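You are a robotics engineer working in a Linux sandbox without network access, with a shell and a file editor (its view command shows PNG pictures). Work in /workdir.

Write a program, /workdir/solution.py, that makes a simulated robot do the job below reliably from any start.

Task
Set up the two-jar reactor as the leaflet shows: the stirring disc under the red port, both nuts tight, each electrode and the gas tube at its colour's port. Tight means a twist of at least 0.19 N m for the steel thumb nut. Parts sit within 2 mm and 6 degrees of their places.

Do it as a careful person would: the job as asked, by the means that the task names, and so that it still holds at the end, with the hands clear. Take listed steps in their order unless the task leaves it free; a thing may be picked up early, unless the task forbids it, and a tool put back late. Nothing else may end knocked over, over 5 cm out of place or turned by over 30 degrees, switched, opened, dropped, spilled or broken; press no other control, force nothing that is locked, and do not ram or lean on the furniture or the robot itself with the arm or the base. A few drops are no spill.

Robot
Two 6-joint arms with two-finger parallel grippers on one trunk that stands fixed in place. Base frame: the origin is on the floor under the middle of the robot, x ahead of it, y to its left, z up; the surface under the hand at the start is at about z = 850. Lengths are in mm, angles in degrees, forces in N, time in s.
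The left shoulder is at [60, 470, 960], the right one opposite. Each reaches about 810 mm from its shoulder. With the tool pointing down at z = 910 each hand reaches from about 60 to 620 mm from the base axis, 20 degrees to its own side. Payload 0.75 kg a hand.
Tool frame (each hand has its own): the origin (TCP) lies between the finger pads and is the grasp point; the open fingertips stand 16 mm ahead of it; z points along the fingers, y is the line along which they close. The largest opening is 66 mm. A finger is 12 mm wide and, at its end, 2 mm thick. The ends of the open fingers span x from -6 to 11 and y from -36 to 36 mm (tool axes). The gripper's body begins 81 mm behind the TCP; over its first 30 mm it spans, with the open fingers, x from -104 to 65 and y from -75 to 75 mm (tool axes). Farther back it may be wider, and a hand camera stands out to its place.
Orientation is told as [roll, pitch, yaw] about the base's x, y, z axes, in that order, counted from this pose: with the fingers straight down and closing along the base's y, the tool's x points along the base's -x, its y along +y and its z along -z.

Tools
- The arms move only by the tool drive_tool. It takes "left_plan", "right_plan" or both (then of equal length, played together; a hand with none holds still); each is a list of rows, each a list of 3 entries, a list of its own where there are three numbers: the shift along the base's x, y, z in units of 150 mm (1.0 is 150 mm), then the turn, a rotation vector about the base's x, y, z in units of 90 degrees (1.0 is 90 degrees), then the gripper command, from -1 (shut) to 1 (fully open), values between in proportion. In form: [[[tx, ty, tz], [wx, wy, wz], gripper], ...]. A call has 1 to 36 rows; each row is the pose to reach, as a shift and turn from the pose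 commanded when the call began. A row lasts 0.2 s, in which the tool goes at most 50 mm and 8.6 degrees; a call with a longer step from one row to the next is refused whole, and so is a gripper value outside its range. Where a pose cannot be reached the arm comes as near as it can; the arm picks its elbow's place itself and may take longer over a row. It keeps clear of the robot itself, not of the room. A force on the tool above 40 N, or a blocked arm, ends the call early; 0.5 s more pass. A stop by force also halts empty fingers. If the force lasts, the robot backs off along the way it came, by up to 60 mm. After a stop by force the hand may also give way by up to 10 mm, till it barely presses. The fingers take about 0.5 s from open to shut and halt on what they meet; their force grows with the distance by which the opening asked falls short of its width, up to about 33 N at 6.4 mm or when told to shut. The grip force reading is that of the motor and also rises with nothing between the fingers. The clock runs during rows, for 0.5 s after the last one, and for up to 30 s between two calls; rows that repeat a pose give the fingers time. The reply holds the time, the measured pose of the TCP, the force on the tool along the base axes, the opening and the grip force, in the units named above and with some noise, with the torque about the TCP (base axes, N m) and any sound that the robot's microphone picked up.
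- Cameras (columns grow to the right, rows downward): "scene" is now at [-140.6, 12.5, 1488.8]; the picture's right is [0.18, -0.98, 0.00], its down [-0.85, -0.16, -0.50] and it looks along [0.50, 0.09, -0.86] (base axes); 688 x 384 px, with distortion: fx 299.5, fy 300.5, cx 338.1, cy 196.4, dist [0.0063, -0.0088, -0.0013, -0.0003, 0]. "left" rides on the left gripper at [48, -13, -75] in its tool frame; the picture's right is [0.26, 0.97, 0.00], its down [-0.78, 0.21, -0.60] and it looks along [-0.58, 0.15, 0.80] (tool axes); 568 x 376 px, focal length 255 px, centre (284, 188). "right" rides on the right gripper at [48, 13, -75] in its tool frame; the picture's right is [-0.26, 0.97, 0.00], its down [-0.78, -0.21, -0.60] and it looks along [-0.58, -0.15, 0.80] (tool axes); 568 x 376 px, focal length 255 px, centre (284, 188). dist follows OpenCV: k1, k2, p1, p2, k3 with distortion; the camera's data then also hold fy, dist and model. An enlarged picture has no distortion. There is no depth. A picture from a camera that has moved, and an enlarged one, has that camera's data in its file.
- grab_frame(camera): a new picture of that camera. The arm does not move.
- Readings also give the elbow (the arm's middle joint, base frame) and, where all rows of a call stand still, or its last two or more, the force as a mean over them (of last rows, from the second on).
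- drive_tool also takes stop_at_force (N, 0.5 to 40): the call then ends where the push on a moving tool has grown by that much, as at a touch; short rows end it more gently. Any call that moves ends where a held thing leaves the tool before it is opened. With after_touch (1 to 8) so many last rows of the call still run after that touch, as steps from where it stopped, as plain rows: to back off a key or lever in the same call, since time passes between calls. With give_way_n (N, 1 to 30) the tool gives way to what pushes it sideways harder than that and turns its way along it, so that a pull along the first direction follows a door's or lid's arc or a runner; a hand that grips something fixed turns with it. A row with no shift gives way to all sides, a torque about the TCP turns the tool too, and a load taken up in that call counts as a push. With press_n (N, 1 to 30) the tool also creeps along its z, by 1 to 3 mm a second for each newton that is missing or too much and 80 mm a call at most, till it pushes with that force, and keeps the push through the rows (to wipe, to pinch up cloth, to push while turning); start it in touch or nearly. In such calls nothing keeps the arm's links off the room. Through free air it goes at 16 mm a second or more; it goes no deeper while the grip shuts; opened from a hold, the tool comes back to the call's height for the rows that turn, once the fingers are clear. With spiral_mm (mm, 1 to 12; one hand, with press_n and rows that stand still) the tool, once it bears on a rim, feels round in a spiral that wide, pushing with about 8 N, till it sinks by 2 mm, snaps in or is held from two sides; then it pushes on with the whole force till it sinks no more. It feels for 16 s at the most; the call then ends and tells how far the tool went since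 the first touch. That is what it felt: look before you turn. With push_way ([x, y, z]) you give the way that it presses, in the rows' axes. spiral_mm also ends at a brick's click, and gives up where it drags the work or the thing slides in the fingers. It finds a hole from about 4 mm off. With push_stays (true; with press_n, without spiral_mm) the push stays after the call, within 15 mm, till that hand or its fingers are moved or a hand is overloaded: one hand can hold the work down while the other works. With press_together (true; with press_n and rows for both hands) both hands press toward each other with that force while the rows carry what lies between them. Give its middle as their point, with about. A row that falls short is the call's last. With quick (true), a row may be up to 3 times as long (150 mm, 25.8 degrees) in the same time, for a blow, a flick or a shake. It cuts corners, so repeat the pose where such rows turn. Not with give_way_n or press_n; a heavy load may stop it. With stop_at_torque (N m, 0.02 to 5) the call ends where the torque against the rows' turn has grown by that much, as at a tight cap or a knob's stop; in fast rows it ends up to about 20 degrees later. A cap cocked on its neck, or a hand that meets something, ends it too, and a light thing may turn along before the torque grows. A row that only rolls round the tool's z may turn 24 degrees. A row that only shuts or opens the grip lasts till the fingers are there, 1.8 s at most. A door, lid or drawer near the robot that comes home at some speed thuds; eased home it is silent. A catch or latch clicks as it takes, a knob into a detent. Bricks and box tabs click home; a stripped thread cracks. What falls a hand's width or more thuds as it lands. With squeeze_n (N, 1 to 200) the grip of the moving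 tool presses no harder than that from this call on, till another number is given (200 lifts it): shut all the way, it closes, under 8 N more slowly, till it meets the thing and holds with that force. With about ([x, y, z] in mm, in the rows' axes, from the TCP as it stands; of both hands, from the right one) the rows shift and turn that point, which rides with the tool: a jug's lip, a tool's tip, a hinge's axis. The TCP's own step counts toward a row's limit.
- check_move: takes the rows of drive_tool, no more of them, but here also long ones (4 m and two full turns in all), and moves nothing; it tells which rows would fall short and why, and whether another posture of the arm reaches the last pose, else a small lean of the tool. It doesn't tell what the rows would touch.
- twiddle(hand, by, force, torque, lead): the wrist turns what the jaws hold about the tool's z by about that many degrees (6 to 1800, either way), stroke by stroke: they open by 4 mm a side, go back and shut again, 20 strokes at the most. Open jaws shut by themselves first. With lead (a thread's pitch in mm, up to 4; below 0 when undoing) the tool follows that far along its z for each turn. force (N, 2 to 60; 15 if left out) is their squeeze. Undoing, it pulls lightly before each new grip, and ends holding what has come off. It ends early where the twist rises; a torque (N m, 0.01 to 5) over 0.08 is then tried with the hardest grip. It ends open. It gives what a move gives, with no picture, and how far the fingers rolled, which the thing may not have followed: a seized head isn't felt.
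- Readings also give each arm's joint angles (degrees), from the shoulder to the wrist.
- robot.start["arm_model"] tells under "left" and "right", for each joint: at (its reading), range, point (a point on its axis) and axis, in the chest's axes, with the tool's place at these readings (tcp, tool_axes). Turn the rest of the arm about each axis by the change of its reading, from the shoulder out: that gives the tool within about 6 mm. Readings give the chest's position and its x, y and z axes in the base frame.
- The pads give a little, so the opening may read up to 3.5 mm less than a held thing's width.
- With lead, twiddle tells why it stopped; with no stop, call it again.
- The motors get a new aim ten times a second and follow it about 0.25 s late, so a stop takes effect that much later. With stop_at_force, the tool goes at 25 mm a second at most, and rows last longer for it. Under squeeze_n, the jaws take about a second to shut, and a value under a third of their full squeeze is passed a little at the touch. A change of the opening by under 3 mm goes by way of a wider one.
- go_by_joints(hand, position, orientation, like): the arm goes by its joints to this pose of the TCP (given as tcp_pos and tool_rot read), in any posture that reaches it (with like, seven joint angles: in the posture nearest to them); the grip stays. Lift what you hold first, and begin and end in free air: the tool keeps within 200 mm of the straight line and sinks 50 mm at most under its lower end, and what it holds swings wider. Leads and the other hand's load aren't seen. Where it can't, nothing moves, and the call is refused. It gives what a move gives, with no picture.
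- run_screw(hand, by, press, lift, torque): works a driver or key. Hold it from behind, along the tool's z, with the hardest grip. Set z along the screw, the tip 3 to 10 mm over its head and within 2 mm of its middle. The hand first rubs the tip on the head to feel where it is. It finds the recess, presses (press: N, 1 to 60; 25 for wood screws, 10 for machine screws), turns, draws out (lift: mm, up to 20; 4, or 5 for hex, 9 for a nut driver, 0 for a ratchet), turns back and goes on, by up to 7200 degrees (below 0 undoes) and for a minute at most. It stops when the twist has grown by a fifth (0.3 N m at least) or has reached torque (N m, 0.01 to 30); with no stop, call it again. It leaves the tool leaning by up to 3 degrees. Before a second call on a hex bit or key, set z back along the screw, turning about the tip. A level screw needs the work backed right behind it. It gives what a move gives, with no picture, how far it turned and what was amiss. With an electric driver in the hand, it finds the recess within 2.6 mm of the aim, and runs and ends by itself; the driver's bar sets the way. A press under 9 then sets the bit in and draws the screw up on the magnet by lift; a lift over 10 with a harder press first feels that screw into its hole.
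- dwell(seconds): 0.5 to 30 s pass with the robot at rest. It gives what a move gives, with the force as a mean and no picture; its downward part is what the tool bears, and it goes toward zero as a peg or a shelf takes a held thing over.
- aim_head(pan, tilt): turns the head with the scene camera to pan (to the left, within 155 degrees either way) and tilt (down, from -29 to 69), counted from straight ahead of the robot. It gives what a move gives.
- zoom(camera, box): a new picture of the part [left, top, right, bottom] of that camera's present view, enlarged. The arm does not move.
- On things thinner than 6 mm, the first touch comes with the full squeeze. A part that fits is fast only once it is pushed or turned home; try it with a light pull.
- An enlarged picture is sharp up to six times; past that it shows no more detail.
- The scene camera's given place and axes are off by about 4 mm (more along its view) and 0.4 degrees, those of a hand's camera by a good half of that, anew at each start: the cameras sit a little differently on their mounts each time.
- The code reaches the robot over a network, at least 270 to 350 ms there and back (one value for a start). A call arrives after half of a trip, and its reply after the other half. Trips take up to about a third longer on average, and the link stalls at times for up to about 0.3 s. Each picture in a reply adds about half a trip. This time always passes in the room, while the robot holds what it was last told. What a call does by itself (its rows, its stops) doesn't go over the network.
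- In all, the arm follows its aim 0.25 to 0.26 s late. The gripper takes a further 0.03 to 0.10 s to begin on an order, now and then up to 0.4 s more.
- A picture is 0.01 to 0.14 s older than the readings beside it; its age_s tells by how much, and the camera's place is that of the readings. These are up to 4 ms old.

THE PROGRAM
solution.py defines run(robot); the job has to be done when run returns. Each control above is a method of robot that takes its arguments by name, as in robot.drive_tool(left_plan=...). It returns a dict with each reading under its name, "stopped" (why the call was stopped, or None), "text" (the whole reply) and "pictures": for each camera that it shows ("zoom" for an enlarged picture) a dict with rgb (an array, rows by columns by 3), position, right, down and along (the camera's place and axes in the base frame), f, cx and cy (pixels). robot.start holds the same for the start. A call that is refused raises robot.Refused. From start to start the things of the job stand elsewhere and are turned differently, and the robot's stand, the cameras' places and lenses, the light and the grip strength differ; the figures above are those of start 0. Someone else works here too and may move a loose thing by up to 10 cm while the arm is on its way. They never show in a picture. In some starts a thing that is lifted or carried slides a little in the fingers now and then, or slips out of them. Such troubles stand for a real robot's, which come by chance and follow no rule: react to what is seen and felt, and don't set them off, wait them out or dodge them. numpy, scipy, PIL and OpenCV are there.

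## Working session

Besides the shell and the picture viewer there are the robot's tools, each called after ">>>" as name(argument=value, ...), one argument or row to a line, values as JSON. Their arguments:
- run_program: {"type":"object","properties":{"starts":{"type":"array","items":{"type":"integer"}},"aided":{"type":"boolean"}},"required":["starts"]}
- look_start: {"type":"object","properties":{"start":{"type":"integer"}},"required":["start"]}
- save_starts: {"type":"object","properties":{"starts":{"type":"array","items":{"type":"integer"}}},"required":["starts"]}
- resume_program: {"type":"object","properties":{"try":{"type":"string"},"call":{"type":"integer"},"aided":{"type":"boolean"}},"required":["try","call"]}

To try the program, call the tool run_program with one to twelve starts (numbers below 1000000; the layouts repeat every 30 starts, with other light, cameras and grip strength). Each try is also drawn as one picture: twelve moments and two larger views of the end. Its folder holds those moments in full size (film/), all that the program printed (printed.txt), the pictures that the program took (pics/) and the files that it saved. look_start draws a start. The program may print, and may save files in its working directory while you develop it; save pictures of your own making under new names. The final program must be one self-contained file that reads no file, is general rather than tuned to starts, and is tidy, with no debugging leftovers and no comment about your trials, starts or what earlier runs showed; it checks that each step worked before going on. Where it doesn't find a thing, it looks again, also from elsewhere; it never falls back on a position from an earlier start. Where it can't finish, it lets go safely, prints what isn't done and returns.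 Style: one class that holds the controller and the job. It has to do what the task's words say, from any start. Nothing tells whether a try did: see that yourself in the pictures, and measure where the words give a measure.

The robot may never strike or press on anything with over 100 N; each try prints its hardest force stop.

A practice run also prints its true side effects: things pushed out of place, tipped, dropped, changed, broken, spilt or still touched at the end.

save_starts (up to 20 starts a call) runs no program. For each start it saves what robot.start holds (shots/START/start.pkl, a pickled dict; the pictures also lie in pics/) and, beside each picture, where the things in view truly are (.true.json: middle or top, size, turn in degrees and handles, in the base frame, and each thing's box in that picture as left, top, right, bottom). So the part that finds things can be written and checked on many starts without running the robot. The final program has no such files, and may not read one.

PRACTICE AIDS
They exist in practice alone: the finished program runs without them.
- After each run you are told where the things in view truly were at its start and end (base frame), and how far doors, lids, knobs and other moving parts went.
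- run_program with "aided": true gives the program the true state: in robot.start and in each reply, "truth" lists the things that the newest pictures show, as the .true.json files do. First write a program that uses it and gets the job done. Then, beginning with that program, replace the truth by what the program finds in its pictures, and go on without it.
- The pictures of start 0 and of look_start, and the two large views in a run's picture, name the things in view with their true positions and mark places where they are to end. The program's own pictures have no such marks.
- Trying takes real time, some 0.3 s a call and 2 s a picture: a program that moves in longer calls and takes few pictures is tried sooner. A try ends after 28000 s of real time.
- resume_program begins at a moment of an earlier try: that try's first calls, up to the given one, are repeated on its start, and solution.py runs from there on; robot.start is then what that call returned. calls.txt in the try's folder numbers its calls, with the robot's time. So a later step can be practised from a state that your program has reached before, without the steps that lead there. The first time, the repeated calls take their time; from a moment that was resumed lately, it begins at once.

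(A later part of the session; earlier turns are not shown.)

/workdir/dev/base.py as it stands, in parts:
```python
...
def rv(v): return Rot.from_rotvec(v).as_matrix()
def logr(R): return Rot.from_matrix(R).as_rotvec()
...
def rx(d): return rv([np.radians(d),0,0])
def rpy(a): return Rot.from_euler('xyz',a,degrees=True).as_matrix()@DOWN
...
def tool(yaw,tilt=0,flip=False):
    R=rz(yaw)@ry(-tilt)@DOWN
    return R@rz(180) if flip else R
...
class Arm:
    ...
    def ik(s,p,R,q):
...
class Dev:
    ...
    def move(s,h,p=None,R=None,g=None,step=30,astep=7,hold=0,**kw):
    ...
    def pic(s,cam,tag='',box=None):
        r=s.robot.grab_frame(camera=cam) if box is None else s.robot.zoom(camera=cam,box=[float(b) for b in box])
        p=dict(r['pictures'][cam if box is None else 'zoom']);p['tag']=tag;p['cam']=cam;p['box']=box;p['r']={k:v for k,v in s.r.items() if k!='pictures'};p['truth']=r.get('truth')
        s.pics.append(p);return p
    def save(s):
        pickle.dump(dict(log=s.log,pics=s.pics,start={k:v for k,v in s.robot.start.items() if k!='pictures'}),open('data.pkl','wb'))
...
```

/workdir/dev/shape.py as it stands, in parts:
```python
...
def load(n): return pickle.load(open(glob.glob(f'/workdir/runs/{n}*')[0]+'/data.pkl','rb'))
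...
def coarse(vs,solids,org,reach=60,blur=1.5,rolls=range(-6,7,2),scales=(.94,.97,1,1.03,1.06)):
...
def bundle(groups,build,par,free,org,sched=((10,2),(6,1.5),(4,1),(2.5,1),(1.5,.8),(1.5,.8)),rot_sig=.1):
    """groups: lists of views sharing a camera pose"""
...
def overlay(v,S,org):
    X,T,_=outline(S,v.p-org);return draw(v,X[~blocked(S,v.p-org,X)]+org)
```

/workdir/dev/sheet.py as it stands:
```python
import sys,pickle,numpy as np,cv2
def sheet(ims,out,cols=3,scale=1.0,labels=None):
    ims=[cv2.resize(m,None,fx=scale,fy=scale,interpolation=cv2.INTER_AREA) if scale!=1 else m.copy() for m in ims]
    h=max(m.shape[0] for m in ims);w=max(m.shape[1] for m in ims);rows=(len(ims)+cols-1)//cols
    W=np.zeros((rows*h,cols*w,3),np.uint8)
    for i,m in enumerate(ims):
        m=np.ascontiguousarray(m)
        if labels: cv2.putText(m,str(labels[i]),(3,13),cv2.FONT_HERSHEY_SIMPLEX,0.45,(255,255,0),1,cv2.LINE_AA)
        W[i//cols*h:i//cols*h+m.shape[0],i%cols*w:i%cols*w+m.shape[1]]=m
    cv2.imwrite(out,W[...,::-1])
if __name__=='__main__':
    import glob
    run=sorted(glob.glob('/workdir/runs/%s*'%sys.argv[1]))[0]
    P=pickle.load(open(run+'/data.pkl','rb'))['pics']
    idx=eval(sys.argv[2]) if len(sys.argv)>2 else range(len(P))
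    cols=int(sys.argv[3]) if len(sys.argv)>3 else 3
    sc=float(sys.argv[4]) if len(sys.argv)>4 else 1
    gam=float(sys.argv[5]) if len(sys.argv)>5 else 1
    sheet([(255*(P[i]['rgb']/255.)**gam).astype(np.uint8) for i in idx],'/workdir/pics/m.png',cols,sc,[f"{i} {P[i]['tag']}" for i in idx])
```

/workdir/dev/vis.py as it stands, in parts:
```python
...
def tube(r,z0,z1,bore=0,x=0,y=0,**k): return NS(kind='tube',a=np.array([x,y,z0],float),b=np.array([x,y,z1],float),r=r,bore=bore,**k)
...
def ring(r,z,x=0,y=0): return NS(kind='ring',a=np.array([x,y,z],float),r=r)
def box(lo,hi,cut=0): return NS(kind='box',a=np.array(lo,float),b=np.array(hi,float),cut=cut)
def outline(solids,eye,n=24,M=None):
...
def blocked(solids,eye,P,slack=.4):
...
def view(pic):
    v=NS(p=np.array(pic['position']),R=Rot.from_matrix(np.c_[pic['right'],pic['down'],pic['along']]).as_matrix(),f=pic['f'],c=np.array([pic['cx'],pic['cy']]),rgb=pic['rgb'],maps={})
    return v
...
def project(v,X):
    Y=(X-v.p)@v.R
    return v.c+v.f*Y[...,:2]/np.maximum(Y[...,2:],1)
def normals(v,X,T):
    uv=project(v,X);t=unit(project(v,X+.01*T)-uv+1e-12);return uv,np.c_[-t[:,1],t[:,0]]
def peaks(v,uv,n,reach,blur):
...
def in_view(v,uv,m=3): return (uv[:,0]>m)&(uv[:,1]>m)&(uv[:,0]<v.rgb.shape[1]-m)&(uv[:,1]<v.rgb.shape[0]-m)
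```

View /workdir/pics/m.png

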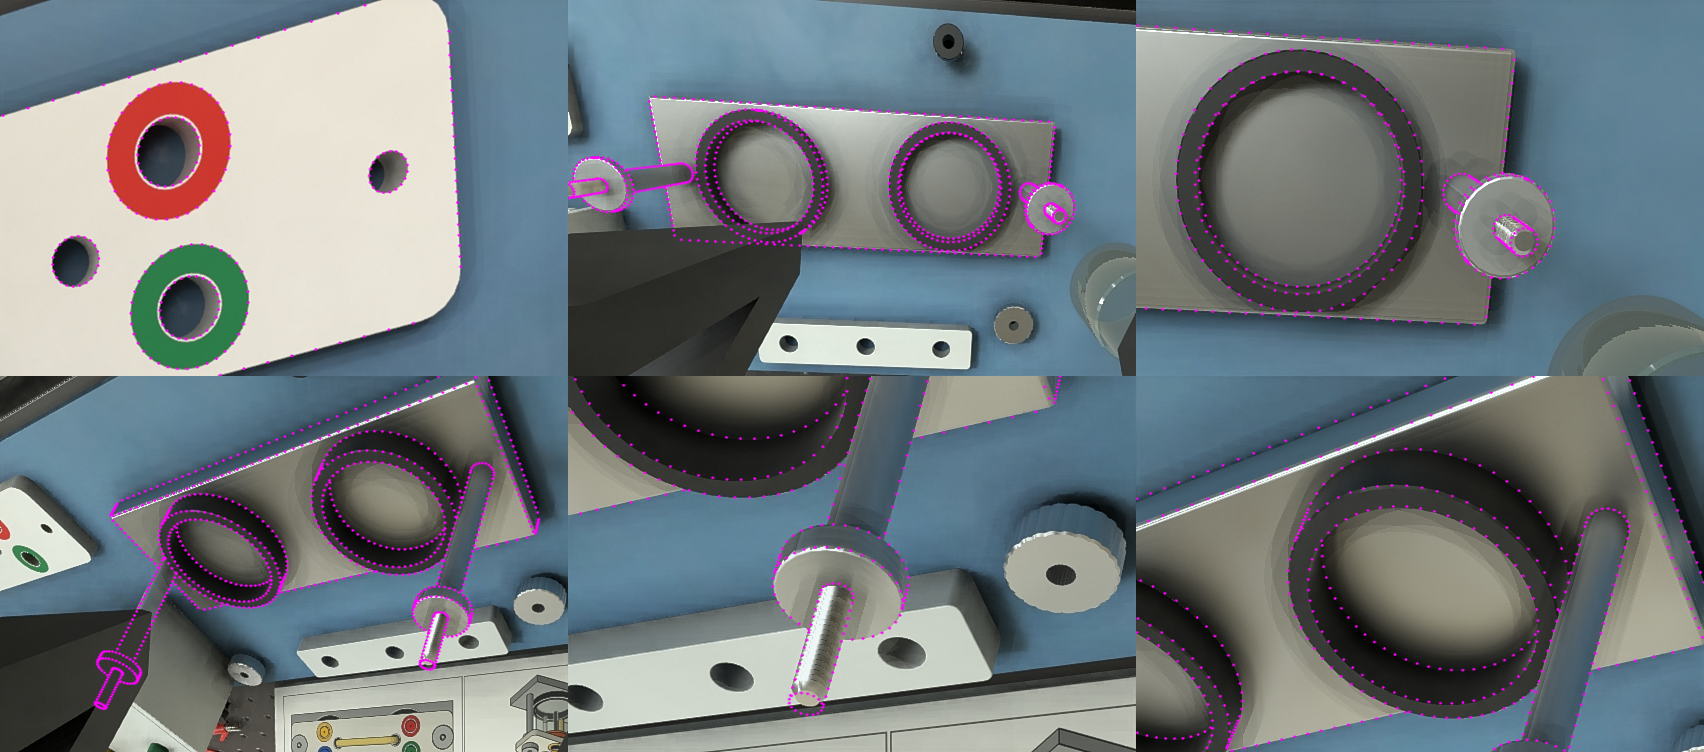

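```bash
cd /workdir; cat > solution.py <<'E'
import sys,os,time
sys.path.insert(0,'/workdir/dev')
from base import *
def run(robot):
    d=Dev(robot);t0=time.time()
    sb=[t for t in robot.start['truth'] if t['name']=='salt bridge'][0]['centre'] if isinstance(robot.start['truth'],list) else [t for t in robot.start['truth']['things'] if t['name']=='salt bridge'][0]['centre']
    S=np.array([sb[0]-37,sb[1]+265,856.])
    rng=np.random.default_rng(1)
    for h,s in(('left',1),('right',-1)):
        d.move(h,d.cmd[h][0]*[1,1,0]+[0,0,1130]);d.move(h,[230,400*s,1130],tool(0))
    for h,s in(('left',1),('right',-1)):
        A=Arm(robot.start['arm_model'][h]);k=0;yaw0=0
        while k<16:
            yaw=-s*(-80+k*14+rng.uniform(-15,15));tilt=rng.uniform(-20,35)
            R=tool(yaw,tilt)@rx(rng.uniform(-12,12))
            ray=R@rv(np.array([0.26*s,0.97,0])*np.radians(rng.uniform(12,25)))@np.array([-0.58,0.15*s,0.8])
            if ray[2]>-.4: continue
            c=S+[20,0,20]-ray*rng.uniform(240,330);p=c-R@[48,-13*s,-75]
            q,e=A.ik(p,R,np.array(d.r[h+'_joint angles'])[J])
            if e>.1 or q[2]<15 or q[4]<15 or abs(q[5])>165 or p[2]<1020 or p[0]>S[0]+50 or (p+R@[-104,0,-100])[2]<1040:
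                if rng.random()<.003:k+=1
                continue
            d.move(h,p,R,hold=2);d.pic(h,f'{k}');k+=1
            if k in(6,11):
                for dd in([6,0,0],[-6,0,0],[0,6,0],[0,-6,0]):
                    d.move(h,p+3*np.array(dd),R);d.move(h,p,R,hold=1);d.pic(h,f'{k} back')
        d.move(h,[230,400*s,1130],tool(0))
    print(time.time()-t0,time.time())
    d.save()
E
```

```text
(no output)
```

>>> run_program(
  starts=[0,9,1],
  aided=true,
)

```text
start 0: the program ran to its end; ended at 153 s after 118 calls; force stops 0; side effects: none; picture: runs/006_start0/film.png
truly, at the start (base frame, mm): cell jar middle [257.0, 287.0, 891.0], turned -3.0 degrees; sealing collar middle [342.0, 473.0, 857.0], turned 102.0 degrees; cell jar middle [341.0, 171.0, 891.0], turned 94.0 degrees; sealing collar middle [386.0, 379.0, 863.0], turned -17.0 degrees; stirring disc middle [323.0, 330.0, 861.0], turned 68.0 degrees; cell lid middle [243.0, -255.0, 861.0], turned -90.0 degrees; bushing middle [329.0, 226.0, 865.0], turned 105.0 degrees; bushing middle [214.0, 59.0, 865.0], turned 155.0 degrees; working electrode middle [380.0, -345.0, 912.0], turned -90.0 degrees; reference electrode middle [380.0, -165.0, 912.0], turned -90.0 degrees; counter electrode middle [380.0, -225.0, 912.0], turned -90.0 degrees; gas tube middle [380.0, -285.0, 915.0], turned -90.0 degrees; salt bridge middle [322.0, -255.0, 930.0], turned -90.0 degrees; steel thumb nut middle [368.0, 107.0, 862.0], turned 74.0 degrees; steel thumb nut middle [387.0, -117.0, 862.0], turned -25.0 degrees; set-up board middle [305.0, 10.0, 891.0], turned -90.0 degrees
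truly, at the end (base frame, mm): cell jar middle [257.0, 287.0, 891.0], turned -3.0 degrees; sealing collar middle [342.0, 473.0, 857.0], turned 102.0 degrees; cell jar middle [341.0, 171.0, 891.0], turned 94.0 degrees; sealing collar middle [386.0, 379.0, 863.0], turned -17.0 degrees; stirring disc middle [323.0, 330.0, 861.0], turned 68.0 degrees; cell lid middle [243.0, -255.0, 861.0], turned -90.0 degrees; bushing middle [329.0, 226.0, 865.0], turned 105.0 degrees; bushing middle [214.0, 59.0, 865.0], turned 155.0 degrees; bushing middle [435.0, -191.0, 859.0], turned 172.0 degrees; working electrode middle [380.0, -345.0, 912.0], turned -90.0 degrees; reference electrode middle [380.0, -165.0, 912.0], turned -90.0 degrees; counter electrode middle [380.0, -225.0, 912.0], turned -90.0 degrees; gas tube middle [380.0, -285.0, 915.0], turned -90.0 degrees; salt bridge middle [322.0, -255.0, 930.0], turned -90.0 degrees; steel thumb nut middle [368.0, 107.0, 862.0], turned 74.0 degrees; steel thumb nut middle [387.0, -117.0, 862.0], turned -25.0 degrees
240.28178095817566 1797878693.84151

start 9: the program ran to its end; ended at 163 s after 118 calls; force stops 0; side effects: none; picture: runs/006_start9/film.png
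truly, at the start (base frame, mm): cell jar middle [288.0, 233.0, 891.0], turned 30.0 degrees; sealing collar middle [369.0, 360.0, 863.0], turned 91.0 degrees; cell jar middle [405.0, 240.0, 891.0], turned -90.0 degrees; sealing collar middle [272.0, 432.0, 863.0], turned 29.0 degrees; stirring disc middle [355.0, 412.0, 861.0], turned -90.0 degrees; cell lid middle [293.0, -205.0, 861.0], turned -90.0 degrees; bushing middle [499.0, 378.0, 859.0], turned -83.0 degrees; bushing middle [262.0, 327.0, 865.0], turned 26.0 degrees; bushing middle [400.0, 23.0, 865.0], turned -45.0 degrees; working electrode middle [430.0, -295.0, 912.0], turned -90.0 degrees; reference electrode middle [430.0, -115.0, 912.0], turned -90.0 degrees; counter electrode middle [430.0, -175.0, 912.0], turned -90.0 degrees; gas tube middle [430.0, -235.0, 915.0], turned -90.0 degrees; salt bridge middle [372.0, -205.0, 930.0], turned -90.0 degrees; steel thumb nut middle [400.0, 129.0, 862.0], turned 87.0 degrees; steel thumb nut middle [430.0, -45.0, 862.0], turned -90.0 degrees
truly, at the end (base frame, mm): cell jar middle [288.0, 233.0, 891.0], turned 30.0 degrees; sealing collar middle [369.0, 360.0, 863.0], turned 91.0 degrees; cell jar middle [405.0, 240.0, 891.0], turned -90.0 degrees; sealing collar middle [272.0, 432.0, 863.0], turned 29.0 degrees; stirring disc middle [355.0, 412.0, 861.0], turned -90.0 degrees; cell lid middle [293.0, -205.0, 861.0], turned -90.0 degrees; bushing middle [499.0, 378.0, 859.0], turned -83.0 degrees; bushing middle [262.0, 327.0, 865.0], turned 26.0 degrees; bushing middle [400.0, 23.0, 865.0], turned -45.0 degrees; working electrode middle [430.0, -295.0, 912.0], turned -90.0 degrees; reference electrode middle [430.0, -115.0, 912.0], turned -90.0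 degrees; counter electrode middle [430.0, -175.0, 912.0], turned -90.0 degrees; gas tube middle [430.0, -235.0, 915.0], turned -90.0 degrees; salt bridge middle [372.0, -205.0, 930.0], turned -90.0 degrees; steel thumb nut middle [400.0, 129.0, 862.0], turned 87.0 degrees; steel thumb nut middle [430.0, -45.0, 862.0], turned -90.0 degrees
252.74922847747803 1797878706.283995

start 1: the program ran to its end; ended at 199 s after 112 calls; force stops 0; side effects: none; picture: runs/006_start1/film.png
truly, at the start (base frame, mm): cell jar middle [378.0, 298.0, 891.0], turned -40.0 degrees; sealing collar middle [379.0, 439.0, 863.0], turned 55.0 degrees; cell jar middle [491.0, 229.0, 891.0], turned -28.0 degrees; sealing collar middle [524.0, 431.0, 863.0], turned 49.0 degrees; stirring disc middle [446.0, 349.0, 861.0], turned 126.0 degrees; cell lid middle [393.0, -205.0, 861.0], turned -90.0 degrees; bushing middle [378.0, 191.0, 865.0], turned 80.0 degrees; bushing middle [349.0, -6.0, 865.0], turned -178.0 degrees; working electrode middle [530.0, -295.0, 912.0], turned -90.0 degrees; reference electrode middle [530.0, -115.0, 912.0], turned -90.0 degrees; counter electrode middle [530.0, -175.0, 912.0], turned -90.0 degrees; gas tube middle [530.0, -235.0, 915.0], turned -90.0 degrees; salt bridge middle [472.0, -205.0, 930.0], turned -90.0 degrees; steel thumb nut middle [530.0, 165.0, 862.0], turned -90.0 degrees; steel thumb nut middle [525.0, -55.0, 862.0], turned -80.0 degrees; jar stand middle [435.0, 60.0, 913.0], turned -90.0 degrees
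truly, at the end (base frame, mm): cell jar middle [378.0, 298.0, 891.0], turned -40.0 degrees; sealing collar middle [379.0, 439.0, 863.0], turned 55.0 degrees; cell jar middle [491.0, 229.0, 891.0], turned -28.0 degrees; sealing collar middle [524.0, 431.0, 863.0], turned 49.0 degrees; stirring disc middle [446.0, 349.0, 861.0], turned 126.0 degrees; cell lid middle [393.0, -205.0, 861.0], turned -90.0 degrees; bushing middle [537.0, 60.0, 868.0], turned -70.0 degrees; bushing middle [378.0, 191.0, 865.0], turned 80.0 degrees; bushing middle [349.0, -6.0, 865.0], turned -178.0 degrees; working electrode middle [530.0, -295.0, 912.0], turned -90.0 degrees; reference electrode middle [530.0, -115.0, 912.0], turned -90.0 degrees; counter electrode middle [530.0, -175.0, 912.0], turned -90.0 degrees; gas tube middle [530.0, -235.0, 915.0], turned -90.0 degrees; salt bridge middle [472.0, -205.0, 930.0], turned -90.0 degrees; steel thumb nut middle [530.0, 165.0, 862.0], turned -90.0 degrees; steel thumb nut middle [525.0, -55.0, 862.0], turned -80.0 degrees
439.7962489128113 1797878893.3074255
```

```bash
cd /workdir/dev; cat > m_world.py <<'E'
from shape import *
def world(p):
    S=[box([-37.3,-109.8,0],[37.3,109.8,12],1)]
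    for s in(-1,1):
        S+=[tube(34,12,24,29,0,s*52),tube(5,12,85,0,0,s*98),tube(11,85,90,0,0,s*98),tube(2.9,90,112,0,0,s*98)]
    S+=[box([p.hx0,-p.hy,0],[p.hx1,p.hy,p.hz],3)]+[ring(p.hr,p.hz,102,y) for y in(-50,0,50)]
    S+=[box([p.rx0,-265-p.ry,p.rz0],[p.rx1,-265+p.ry,p.rz],1)]
    S+=[box([20-107.5,-390,-6],[20+107.5,390,0],12)]
    for y in(-175,-235,-355): S+=[tube(7,77,p.cz,0,95,y)]
    S+=[tube(8,77,p.bz,0,95,-295)]
    return S
par=dict(hx0=89,hx1=115,hy=68,hz=12,hr=6,rx0=22,rx1=110,ry=110,rz0=72,rz=77,cz=95,bz=97)
if __name__=='__main__':
  D=pickle.load(open('/workdir/runs/006_start0/data.pkl','rb'));P=D['pics']
  org=np.array([285,10,856.])
  idx=[0,2,5,12,20,23,24,27,36,44,47]
  G=[[view(P[i])] for i in idx]
  for g in G: print(round(coarse(g,world(NS(**par))[:9],org,reach=30,blur=1),2),end=' ')
  bundle(G,world,par,[],org,sched=((4,1),(3,1)))
  bundle(G,world,par,list(par),org,sched=((6,1),(4,1),(2.5,.8),(1.5,.8)))
  sheet([overlay(g[0],world(NS(**par)),org) for g in G[::2]],'/workdir/pics/m.png',3,1.2)
E
time python3 m_world.py
```

```text
0.71 0.65 0.45 0.57 0.59 0.73 0.71 0.56 0.45 0.6 0.65 rms 0.5006663930054975 [(1012, 1132), (1172, 1374), (923, 1450), (905, 1544), (1351, 1671), (996, 1410), (1114, 1321), (1348, 1759), (1087, 1422), (1111, 1291), (944, 1056)]
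{}Traceback (most recent call last):
  File "/workdir/dev/m_world.py", line 20, in <module>
    bundle(G,world,par,list(par),org,sched=((6,1),(4,1),(2.5,.8),(1.5,.8)))
    ~~~~~~^^^^^^^^^^^^^^^^^^^^^^^^^^^^^^^^^^^^^^^^^^^^^^^^^^^^^^^^^^^^^^^^^
  File "/workdir/dev/shape.py", line 41, in bundle
    r=least_squares(res,x0,loss='cauchy',f_scale=reach/4,x_scale=np.r_[np.ones(len(free)),[1,1,1,.01,.01,.01]*len(groups)],max_nfev=8)
    return func(*args, **kwargs)
    result = trf(vector_fun.fun, vector_fun.jac, x0, f0, J0, lb, ub, ftol, xtol,
                 gtol, max_nfev, x_scale, loss_function, tr_solver,
                 tr_options.copy(), verbose, callback=callback_wrapped)
    return trf_no_bounds(
        fun, jac, x0, f0, J0, ftol, xtol, gtol, max_nfev, x_scale,
        loss_function, tr_solver, tr_options, verbose, callback=callback)
    f_new = fun(x_new)
    self._update_fun()
    ~~~~~~~~~~~~~~~~^^
    self.f = self.fun_wrapped(xp_copy(self.x))
             ~~~~~~~~~~~~~~~~^^^^^^^^^^^^^^^^^
    return np.atleast_1d(self.fun(x))
                         ~~~~~~~~^^^
    return self.f(x, *self.args, **self.kwargs)
           ~~~~~~^^^^^^^^^^^^^^^^^^^^^^^^^^^^^^
  File "/workdir/dev/shape.py", line 36, in res
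    for gi,v,k,uv,n,_ in obs: out.append(((project(v,Xs[gi][k])-uv)*n).sum(1))
                                                     ~~~~~~^^^
IndexError: index 2692 is out of bounds for axis 0 with size 2690

real	2m46.574s
user	2m48.558s
sys	0m0.824s
```

View /workdir/pics/m.png

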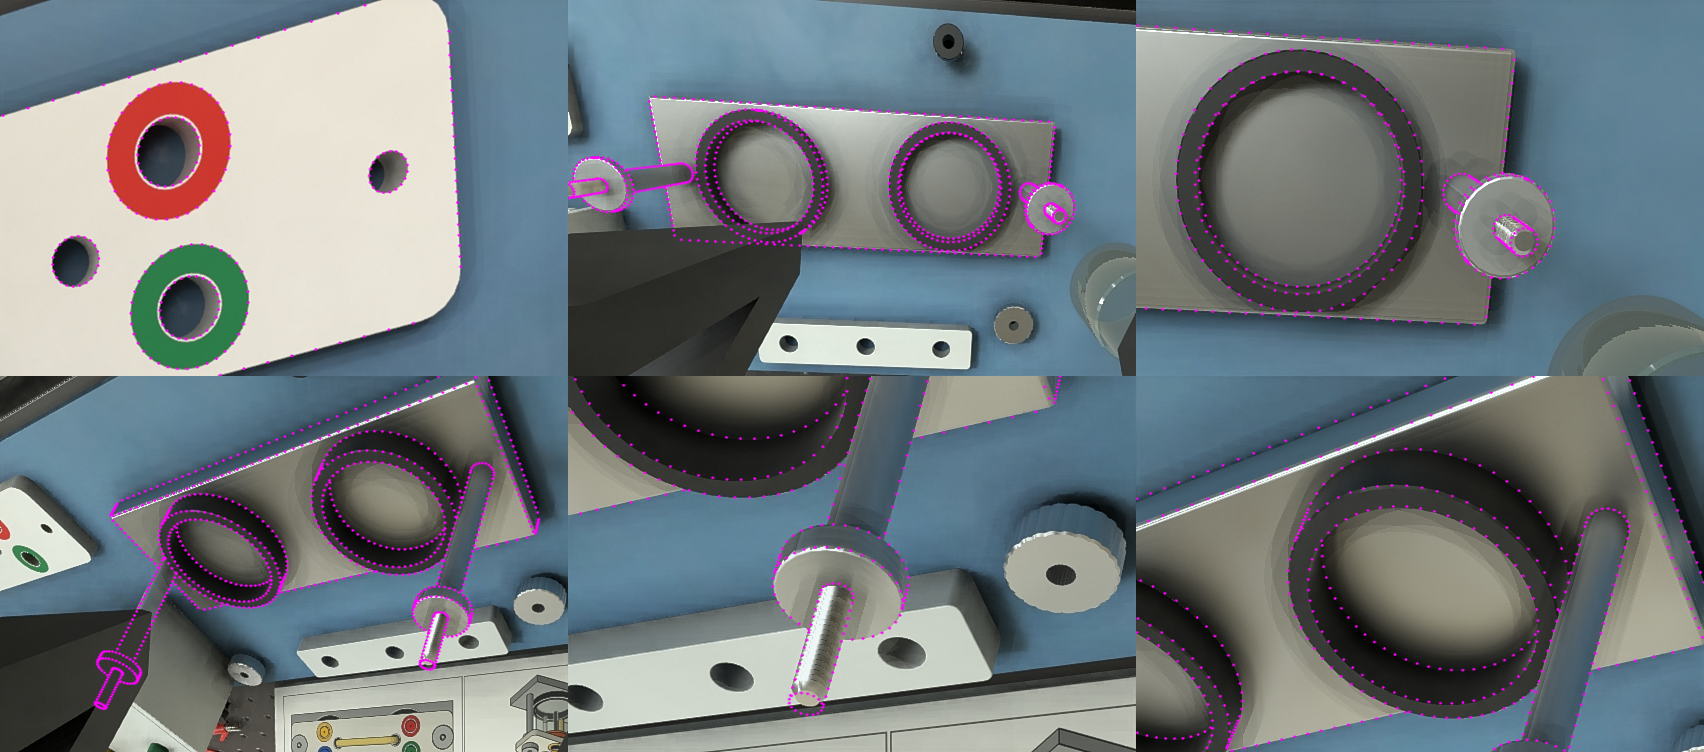

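```bash
cd /workdir/dev; cat >> vis.py <<'E'
def register(views,solids,R,p,info,steps,mask=None):
    """rigid motion (dR about p, dp) of the solids that lays their outline on the pictures' edges"""
    x=np.zeros(6);R0,p0=R,p
    for reach,blur in steps:
        obs=[]
        for v in views:
            eye=(v.p-p)@R;X,T,_=outline(solids,eye);k=in_view(v,project(v,X@R.T+p));X,T=X[k],T[k];k=~blocked(solids,eye,X);X,T=X[k],T[k]
            if mask is not None: k=mask(v,X@R.T+p);X,T=X[k],T[k]
            if len(X):
                uv,n=normals(v,X@R.T+p,T@R.T);obs.append((v,X,uv,n,*peaks(v,uv,n,reach+1,blur)))
        for sig in (reach*.7,reach*.5,reach*.35):
            H=info.copy();b=-info@x;good=0;N=0
            for v,X,uv,n,off,w in obs:
                A=X@R.T;Y=(A+p-v.p)@v.R;r=off-((project(v,A+p)-uv)*n).sum(1)[:,None]
                s=w/(1+(r/sig)**2)**2;j=s.argmax(1);i=np.arange(len(j));s,r=s[i,j],r[i,j];r=np.where(s>0,r,0)
                g=v.f/Y[:,2:]*np.c_[n,-(n*Y[:,:2]).sum(1)/Y[:,2]]@v.R.T;Jm=np.c_[g,np.cross(A,g)]
                H+=Jm.T@(Jm*s[:,None])/(4*sig)**2;b+=Jm.T@(s*r)/(4*sig)**2;good+=(w[i,j]*(np.abs(r)<1)).sum();N+=len(j)
            x=x+np.linalg.solve(H,b);R=rv(x[3:])@R0;p=p0+x[:3]
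    return R,p,good/max(N,1),H
def locate(views,solids,org,steps,sig=(20,20,20,.1,.1,.1),mask=None):
    R,p,sc,H=register(views,solids,np.eye(3),org,np.diag(1/np.array(sig)**2),steps,mask)
    for v in views: v.p=R.T@(v.p-p)+org;v.R=R.T@v.R
    return sc
def rectify(v,z,x0,x1,y0,y1,mm):
    xs=np.arange(x1,x0,-mm);ys=np.arange(y1,y0,-mm);X=np.dstack([*np.meshgrid(xs,ys,indexing='ij'),np.full((len(xs),len(ys)),z)])
    uv=project(v,X).astype(np.float32);return cv2.remap(v.rgb,uv[...,0],uv[...,1],cv2.INTER_CUBIC)
E
cat > m_world2.py <<'E'
from m_world import *
import time
D=pickle.load(open('/workdir/runs/006_start0/data.pkl','rb'));P=D['pics']
org=np.array([285,10,856.])
S=world(NS(**par));V=[]
for i in [0,2,5,12,20,23,24,27,36,44,47]:
    v=view(P[i]);c=coarse([v],S[:9],org,reach=30,blur=1,rolls=(-4,0,4),scales=(.97,1.01));t=time.time()
    a=locate([v],S[:9],org,((5,1),(3,1),(2,.7)));b=locate([v],S[:9]+S[14:15],org,((5,1),(3,1),(2,.7)));V.append(v);print(round(c,2),round(a,2),round(b,2),round(time.time()-t,2),end='; ')
sheet([overlay(v,S,org) for v in V[::2]],'/workdir/pics/m.png',3,1.2)
E
time python3 m_world2.py
```

```text
0.66 0.72 0.71 0.15; 0.56 0.95 0.94 0.15; 0.41 0.66 0.62 0.16; 0.54 0.86 0.86 0.14; 0.59 0.98 0.89 0.16; 0.69 1.19 1.07 0.15; 0.71 0.98 0.94 0.15; 0.6 0.86 0.82 0.17; 0.46 0.67 0.62 0.16; 0.56 0.89 0.91 0.17; 0.65 0.95 0.94 0.15; 
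real	0m7.408s
user	0m7.033s
sys	0m0.377s
```

View /workdir/pics/m.png

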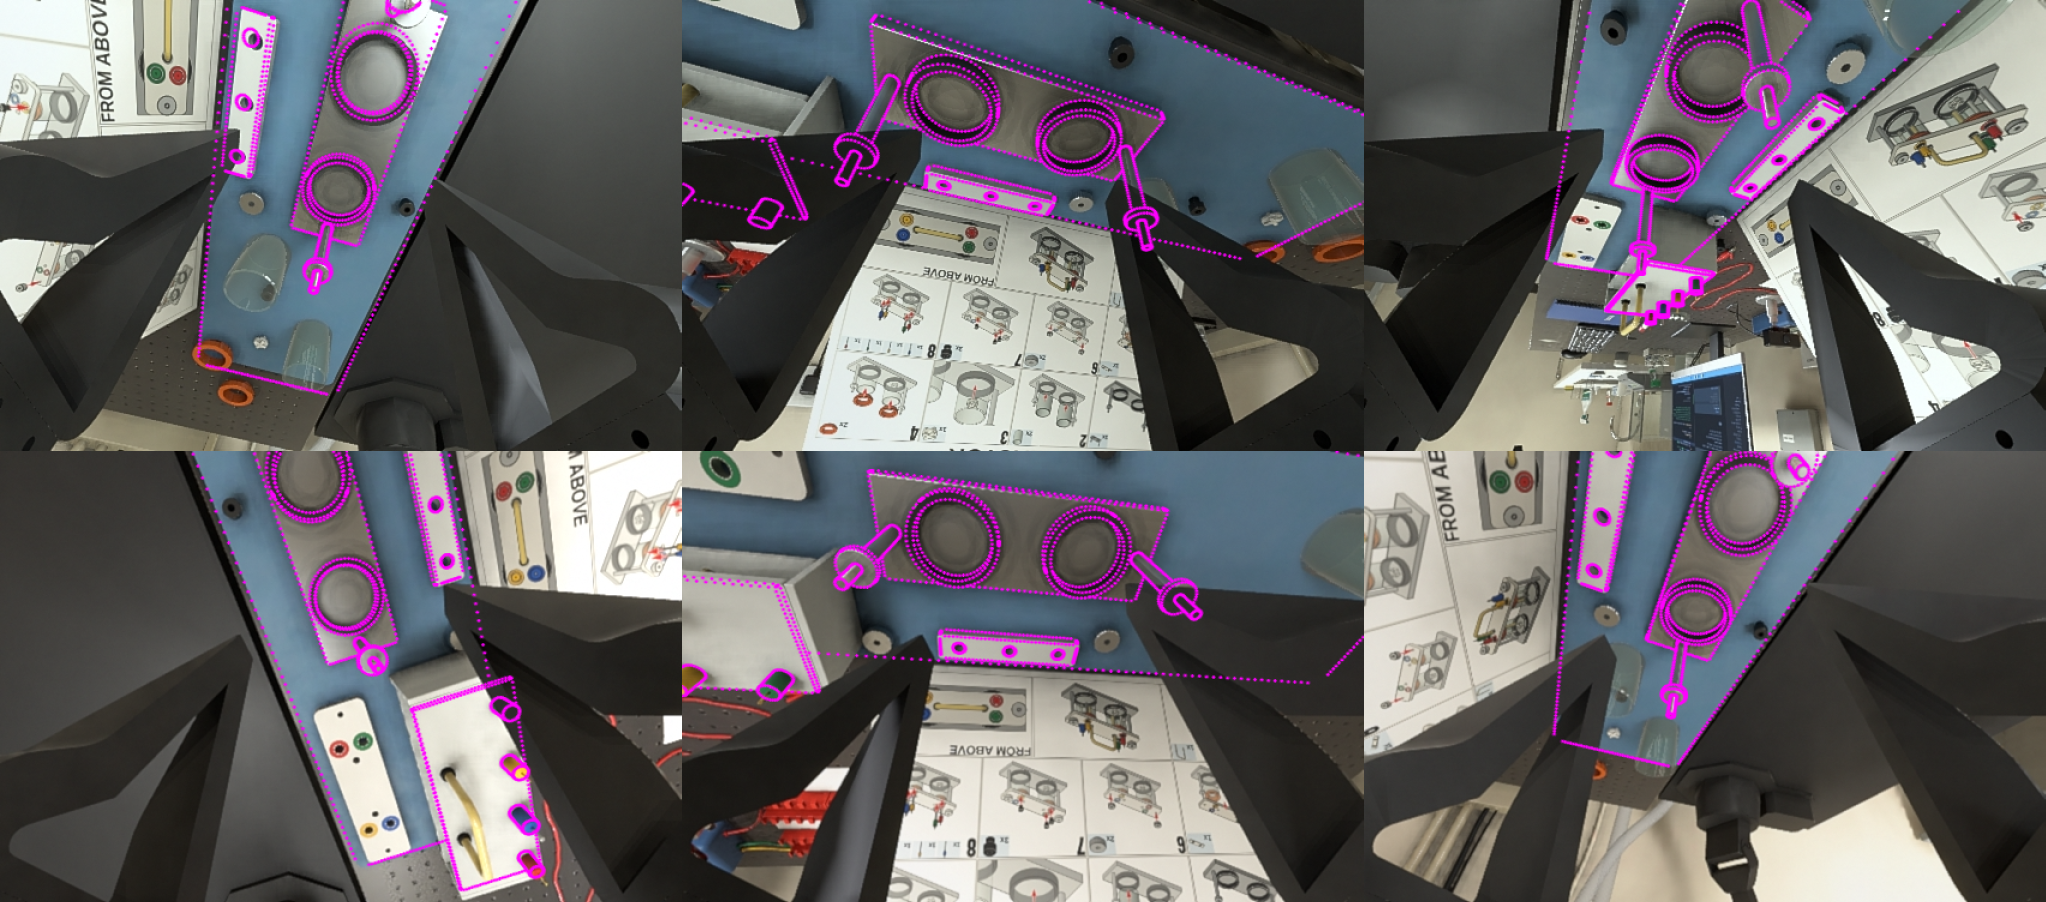

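```bash
cd /workdir/dev; cat >> shape.py <<'E'
def shape_fit(V,build,par,free,reach,blur=.8,mask=None):
    """V: list of (view, origin); cameras are marginalised out per group id (view.gid) if set"""
    S=build(NS(**par));nf=len(free);H=np.eye(nf)*.3;b=np.zeros(nf);acc={}
    for v,org in V:
        M=[];X,T,_=outline(S,v.p-org,M=M);k=in_view(v,project(v,X+org))&~blocked(S,v.p-org,X)
        if mask is not None:k&=mask(v,X+org)
        if not k.any():continue
        uv,n=normals(v,X[k]+org,T[k]);off,w=peaks(v,uv,n,reach+1,blur);s=w/(1+(off/reach*2)**2)**2;j=s.argmax(1);i=np.arange(len(j));s=s[i,j];r=np.where(s>0,off[i,j],0)
        Jm=[]
        for f in free:
            p=dict(par);p[f]+=.01;Jm.append(((project(v,outline(build(NS(**p)),v.p-org,M=M)[0][k]+org)-uv)*n).sum(1)/.01)
        A=X[k];Y=(A+org-v.p)@v.R;g=v.f/Y[:,2:]*np.c_[n,-(n*Y[:,:2]).sum(1)/Y[:,2]]@v.R.T
        Jm=np.c_[np.array(Jm).T,g,np.cross(A,g)];a=acc.setdefault(getattr(v,'gid',id(v)),[0,0]);a[0]=a[0]+Jm.T@(Jm*s[:,None]);a[1]=a[1]+Jm.T@(s*r)
    for h,g in acc.values():
        K=h[:nf,nf:]@np.linalg.inv(h[nf:,nf:]+np.diag([.01]*3+[100]*3));H+=h[:nf,:nf]-K@h[nf:,:nf];b+=g[:nf]-K@g[nf:]
    d=np.linalg.solve(H,b)
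    for f,x in zip(free,d):par[f]+=x
def fingers_open(v,X):
    uv=project(v,X)
    if v.cam=='right': uv=np.c_[568-uv[:,0],uv[:,1]]
    m=np.ones(len(X),bool)
    for poly in ([(-50,112),(204,100),(206,135),(70,390),(-50,390)],[(352,145),(368,140),(620,245),(620,390),(405,390)]):
        c=np.array(poly,np.float32);m&=np.array([cv2.pointPolygonTest(c,(float(a),float(b)),False)<0 for a,b in uv])
    return m
E
cat > m_world3.py <<'E'
from shape import *
def world(p):
    S=[box([-p.sx,-p.sy,0],[p.sx,p.sy,p.h],1)]
    for s in(-1,1):
        S+=[tube(p.wo,p.h,p.wz,p.wi,0,s*52),tube(5,p.h,85,0,0,s*98),tube(11,p.f0,p.f1,0,0,s*98),tube(2.9,90,112,0,0,s*98)]
    S+=[box([p.hx0,-p.hy,0],[p.hx1,p.hy,p.hz],3)]+[ring(p.hr,p.hz,102,y) for y in(-50,0,50)]
    S+=[box([20-107.5,-390,-6],[20+107.5,390,0],12)]
    S+=[box([p.rx0,-265-p.ry,p.rz0],[p.rx1,-265+p.ry,p.rz],1)]
    for y in(-175,-235,-355): S+=[tube(7,77,p.cz,0,95,y)]
    S+=[tube(8,77,p.bz,0,95,-295)]
    return S
par=dict(sx=37.3,sy=109.8,h=12,wo=34,wi=29,wz=24,f0=85,f1=90,hx0=89,hx1=115,hy=68,hz=12,hr=6,rx0=22,rx1=110,ry=118,rz0=72,rz=77,cz=95,bz=97)
V=[];S=world(NS(**par))
for st,org in((0,[285,10,856.]),(9,[335,60,856.]),(1,[435,60,856.])):
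    org=np.array(org);D=pickle.load(open(f'/workdir/runs/006_start{st}/data.pkl','rb'))
    for i,pic in enumerate(D['pics']):
        v=view(pic);v.cam=pic['cam'];v.st=st;v.pic={k:x for k,x in pic.items() if k!='rgb'};v.model=D['start']['arm_model'][v.cam]
        c=coarse([v],S[:13],org,reach=35,blur=1,rolls=(-5,-2.5,0,2.5,5),scales=(.97,1,1.03))
        locate([v],S[:14],org,((7,1.2),(5,1),(3,1)),mask=fingers_open);v.sc=locate([v],S,org,((4,1),(3,1),(2,.7)),mask=fingers_open);V.append((v,org))
for reach in(6,5,4,3,2,1.5):
    shape_fit([x for x in V if x[0].sc>.6][::2],world,par,list(par),reach,mask=fingers_open);S=world(NS(**par))
    for v,org in V: v.sc=locate([v],S,org,((max(reach,3),.8),(1.5,.7)),mask=fingers_open)
print({k:round(float(x),2) for k,x in par.items()})
pickle.dump([dict(st=v.st,cam=v.cam,pic=v.pic,p=v.p,R=v.R,sc=v.sc,model=v.model) for v,_ in V],open('poses.pkl','wb'))
E
time python3 m_world3.py
cat > a2.py <<'E'
from base import *
from vis import view
np.set_printoptions(precision=2,suppress=True,linewidth=200,floatmode='fixed',sign=' ')
for o in pickle.load(open('poses.pkl','rb'))[:48]:
    h=o['cam'];A=Arm(o['model']);r=o['pic']['r'];p=np.array(r[h+'_tcp_pos']);R=rpy(r[h+'_tool_rot']);v=view(dict(o['pic'],rgb=None))
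    E=o['R']@v.R.T;pt=o['p']+E@(p-v.p);q=np.array(r[h+'_joint angles'])[J];q0,_=A.ik(p,R,q);q1,_=A.ik(pt,E@R,q)
    print(h[0],o['pic']['tag'][:7].ljust(7),'%.2f'%o['sc'],np.round(q).astype(int),pt-p,np.degrees(logr(E)@R),q1-q0)
E
python3 a2.py
```

```text
{'sx': 37.4, 'sy': 109.74, 'h': 13.13, 'wo': 33.76, 'wi': 28.67, 'wz': 25.07, 'f0': 87.15, 'f1': 91.62, 'hx0': 87.95, 'hx1': 116.42, 'hy': 70.22, 'hz': 11.23, 'hr': 5.46, 'rx0': 19.61, 'rx1': 110.4, 'ry': 120.86, 'rz0': 76.33, 'rz': 76.33, 'cz': 94.19, 'bz': 96.02}
l 0       1.07 [ 66  46  17  -4 111 153] [-3.61 -0.76  3.26] [-1.22  0.82 -3.08] [-0.16  0.18 -1.10  1.55  0.69  3.42]
l 1       1.06 [  54   30   56   16   90  108] [-2.81  1.12  5.21] [-0.18  1.64 -3.59] [-0.44 -0.93  0.88  1.64 -0.22  3.18]
l 2       1.05 [  65   32   37    4  101  111] [-3.76  1.88  3.59] [-0.36  1.51 -3.28] [-0.31 -1.14  1.38  1.61 -0.47  3.25]
l 3       1.11 [  62   27   58    2   89  113] [-3.96  1.00  3.45] [-0.46  1.53 -3.62] [-0.29 -0.82  0.75  1.61 -0.14  3.31]
l 4       0.93 [ 70  38  29  -4 109  96] [-3.84  1.76  2.34] [ 0.02  1.50 -3.05] [-0.25 -1.51  2.23  1.60 -0.94  3.37]
l 5       0.99 [ 81  30  56 -20  95  79] [-4.31  1.84  0.38] [ 0.12  1.43 -3.44] [-0.09 -0.56  0.53  1.44  0.09  3.47]
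l 6 back  1.00 [ 81  30  56 -20  94  79] [-4.26  2.00  0.38] [ 0.12  1.47 -3.43] [-0.11 -0.59  0.58  1.48  0.08  3.45]
l 6 back  0.99 [ 81  29  57 -20  94  79] [-4.39  2.21  0.29] [ 0.16  1.48 -3.41] [-0.10 -0.68  0.74  1.49 -0.02  3.45]
l 6 back  0.98 [ 81  28  57 -20  94  79] [-4.40  2.08  0.34] [ 0.16  1.49 -3.45] [-0.11 -0.64  0.65  1.51  0.03  3.47]
l 6 back  1.00 [ 81  30  57 -20  94  79] [-4.14  1.97  0.25] [ 0.13  1.43 -3.44] [-0.11 -0.58  0.60  1.44  0.05  3.46]
l 6       0.99 [ 76   3  91 -16  69  60] [-4.18  2.95  0.89] [ 0.51  1.12 -4.08] [-0.11 -0.69  0.46  1.37  0.28  3.44]
l 7       1.08 [ 77   6  90 -13  72  49] [-3.93  2.93  0.54] [ 0.69  0.83 -4.04] [-0.07 -0.73  0.68  1.15  0.01  3.61]
l 8       1.13 [  54   43   27   17  117   29] [-0.30  2.72  4.25] [ 1.42  0.44 -2.86] [-0.69 -1.22  1.68  1.48 -0.59  2.73]
l 9       1.11 [  53   27   49   13  104    0] [ 0.53  1.80  4.02] [ 1.59 -0.09 -3.21] [-0.82 -0.17 -0.26  1.67  0.47  2.93]
l 10      1.09 [ 60  27  50   5 103  -7] [-0.82  1.26  3.29] [ 1.36 -0.35 -3.29] [-0.57 -0.44  0.17  1.43  0.11  3.08]
l 11 back 1.09 [ 59  28  52   5 102  -7] [-0.65  1.36  3.57] [ 1.38 -0.36 -3.33] [-0.59 -0.45  0.14  1.43  0.15  3.08]
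l 11 back 1.06 [ 60  27  52   5 102  -7] [-0.64  1.20  3.49] [ 1.43 -0.32 -3.31] [-0.61 -0.36 -0.01  1.49  0.24  3.06]
l 11 back 1.05 [ 59  27  52   5 102  -7] [-0.91  1.28  3.26] [ 1.39 -0.34 -3.33] [-0.57 -0.45  0.19  1.45  0.11  3.10]
l 11 back 1.07 [ 59  28  51   5 103  -7] [-0.82  1.29  3.54] [ 1.39 -0.34 -3.33] [-0.57 -0.45  0.14  1.44  0.15  3.10]
l 11      1.13 [ 56  43  27   9 122 -11] [ 0.88  1.20  3.71] [ 1.37 -0.40 -2.84] [-0.69  0.24 -1.08  1.62  0.75  3.15]
l 12      0.95 [ 64  -4 105  -3  57 -17] [-1.65  2.61  2.94] [ 0.91 -0.43 -4.44] [-0.55 -0.76  0.30  1.45  0.27  3.13]
l 13      1.08 [ 69  31  40 -10 109 -29] [-0.35  0.58  2.77] [ 1.25 -0.72 -3.06] [-0.57  0.04 -0.78  1.49  0.59  2.89]
l 14      1.18 [ 62  20  66  -5  90 -62] [-0.70 -0.10  3.27] [ 0.68 -1.31 -3.64] [-0.56 -0.06 -0.61  1.52  0.55  3.03]
l 15      1.14 [ 59  20  61   2  92 -82] [-0.74 -0.35  3.85] [-0.04 -1.47 -3.59] [-0.53 -0.10 -0.51  1.52  0.36  3.16]
r 0       1.10 [ 65   8  78  -3  74 157] [-2.15  0.37  3.17] [ 1.26  1.53  0.78] [-0.58 -0.70  0.50  2.04 -0.75 -0.34]
r 1       1.11 [ 65  22  66  -3  81 145] [-2.71  0.70  3.22] [ 0.91  1.83  0.49] [-0.43 -0.86  0.80  1.90 -0.94 -0.25]
r 2       1.12 [  57   51   14   17  110  119] [-1.51  0.56  4.37] [-0.06  1.93 -0.39] [-0.46 -4.41  8.24  1.41 -4.49 -1.47]
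r 3       0.93 [ 84  40  31 -25 108 102] [-1.35 -0.98  2.06] [-0.44  2.03  0.11] [-0.49 -1.72  2.26  2.08 -1.53  0.48]
r 4       0.95 [ 72  32  48 -11  95  95] [-2.04 -0.38  2.69] [-0.82  1.92  0.20] [-0.51 -1.21  1.38  1.90 -1.24 -0.11]
r 5       1.01 [74 26 57 -7 91 71] [-1.58  0.90  3.04] [-1.44  1.40  0.37] [-0.53 -0.60  0.34  1.86 -0.68 -0.17]
r 6 back  1.02 [74 26 57 -6 91 70] [-1.84  1.26  3.21] [-1.38  1.35  0.38] [-0.47 -0.48  0.10  1.79 -0.51 -0.09]
r 6 back  0.97 [74 24 59 -6 90 71] [-1.74  1.07  3.10] [-1.39  1.40  0.38] [-0.51 -0.52  0.18  1.84 -0.56 -0.16]
r 6 back  1.01 [74 26 57 -6 91 71] [-1.95  1.22  3.30] [-1.37  1.37  0.36] [-0.46 -0.49  0.11  1.80 -0.50 -0.11]
r 6 back  0.97 [74 24 58 -6 91 70] [-1.84  1.03  3.20] [-1.38  1.38  0.37] [-0.49 -0.52  0.17  1.83 -0.53 -0.14]
r 6       0.99 [ 82  33  42 -15 102  78] [-1.53  0.06  2.43] [-1.27  1.57  0.12] [-0.50 -0.96  0.92  1.87 -1.01  0.00]
r 7       0.95 [ 85  40  32 -28 109  73] [-1.61 -0.91  1.43] [-1.40  1.44  0.05] [-0.39 -1.77  2.40  1.98 -1.65  0.58]
r 8       0.90 [67 32 46 -2 99 45] [-1.78 -0.11  2.88] [-2.06  0.43  0.03] [-0.53 -1.33  1.72  1.83 -1.54 -0.22]
r 9       0.89 [ 76   2  88 -12  76  18] [-2.26  0.80  3.01] [-1.96 -0.56  0.81] [-0.56 -0.70  0.26  1.91 -0.81 -0.28]
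r 10      0.90 [ 65  10  72   1  89  10] [-2.34  0.63  2.64] [-1.82 -0.93  0.20] [-0.47 -0.92  0.92  1.73 -1.21 -0.32]
r 11 back 0.89 [ 64  11  71   2  89  10] [-1.90  0.69  2.50] [-1.92 -0.91  0.18] [-0.57 -0.88  0.92  1.85 -1.23 -0.42]
r 11 back 0.89 [ 65   9  72   1  89  10] [-2.14  0.52  2.28] [-1.86 -0.93  0.18] [-0.52 -0.94  1.02  1.77 -1.29 -0.39]
r 11 back 0.89 [ 65  11  71   1  90  10] [-1.88  0.56  2.73] [-1.93 -0.89  0.17] [-0.58 -0.89  0.88  1.84 -1.17 -0.44]
r 11 back 0.88 [ 64  10  72   2  89  10] [-1.88  0.85  2.48] [-1.90 -0.91  0.21] [-0.56 -0.84  0.85  1.83 -1.21 -0.39]
r 11      0.98 [ 54  10  86  15  74 -14] [-1.19  2.06  4.00] [-1.35 -1.49  0.52] [-0.44 -0.61  0.51  1.83 -0.89 -0.41]
r 12      0.97 [ 51  -2 100  12  65 -54] [-0.89  2.44  3.56] [-0.14 -1.91  0.72] [-0.49 -0.44  0.26  1.95 -0.72 -0.54]
r 13      0.99 [ 62  20  62  -1  93 -39] [-2.03  1.26  2.47] [-0.78 -2.01  0.11] [-0.52 -0.78  0.79  1.91 -1.08 -0.32]
r 14      0.97 [ 59  27  54   2  98 -50] [-1.65  1.22  2.73] [-0.49 -2.08 -0.08] [-0.55 -0.75  0.77  1.93 -0.96 -0.38]
r 15      1.01 [ 57  24  57   4  94 -70] [-2.09  1.38  3.33] [ 0.31 -2.06  0.10] [-0.47 -0.76  0.74  1.88 -0.95 -0.26]
real	6m35.587s
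user	6m34.750s
sys	0m2.268s
```

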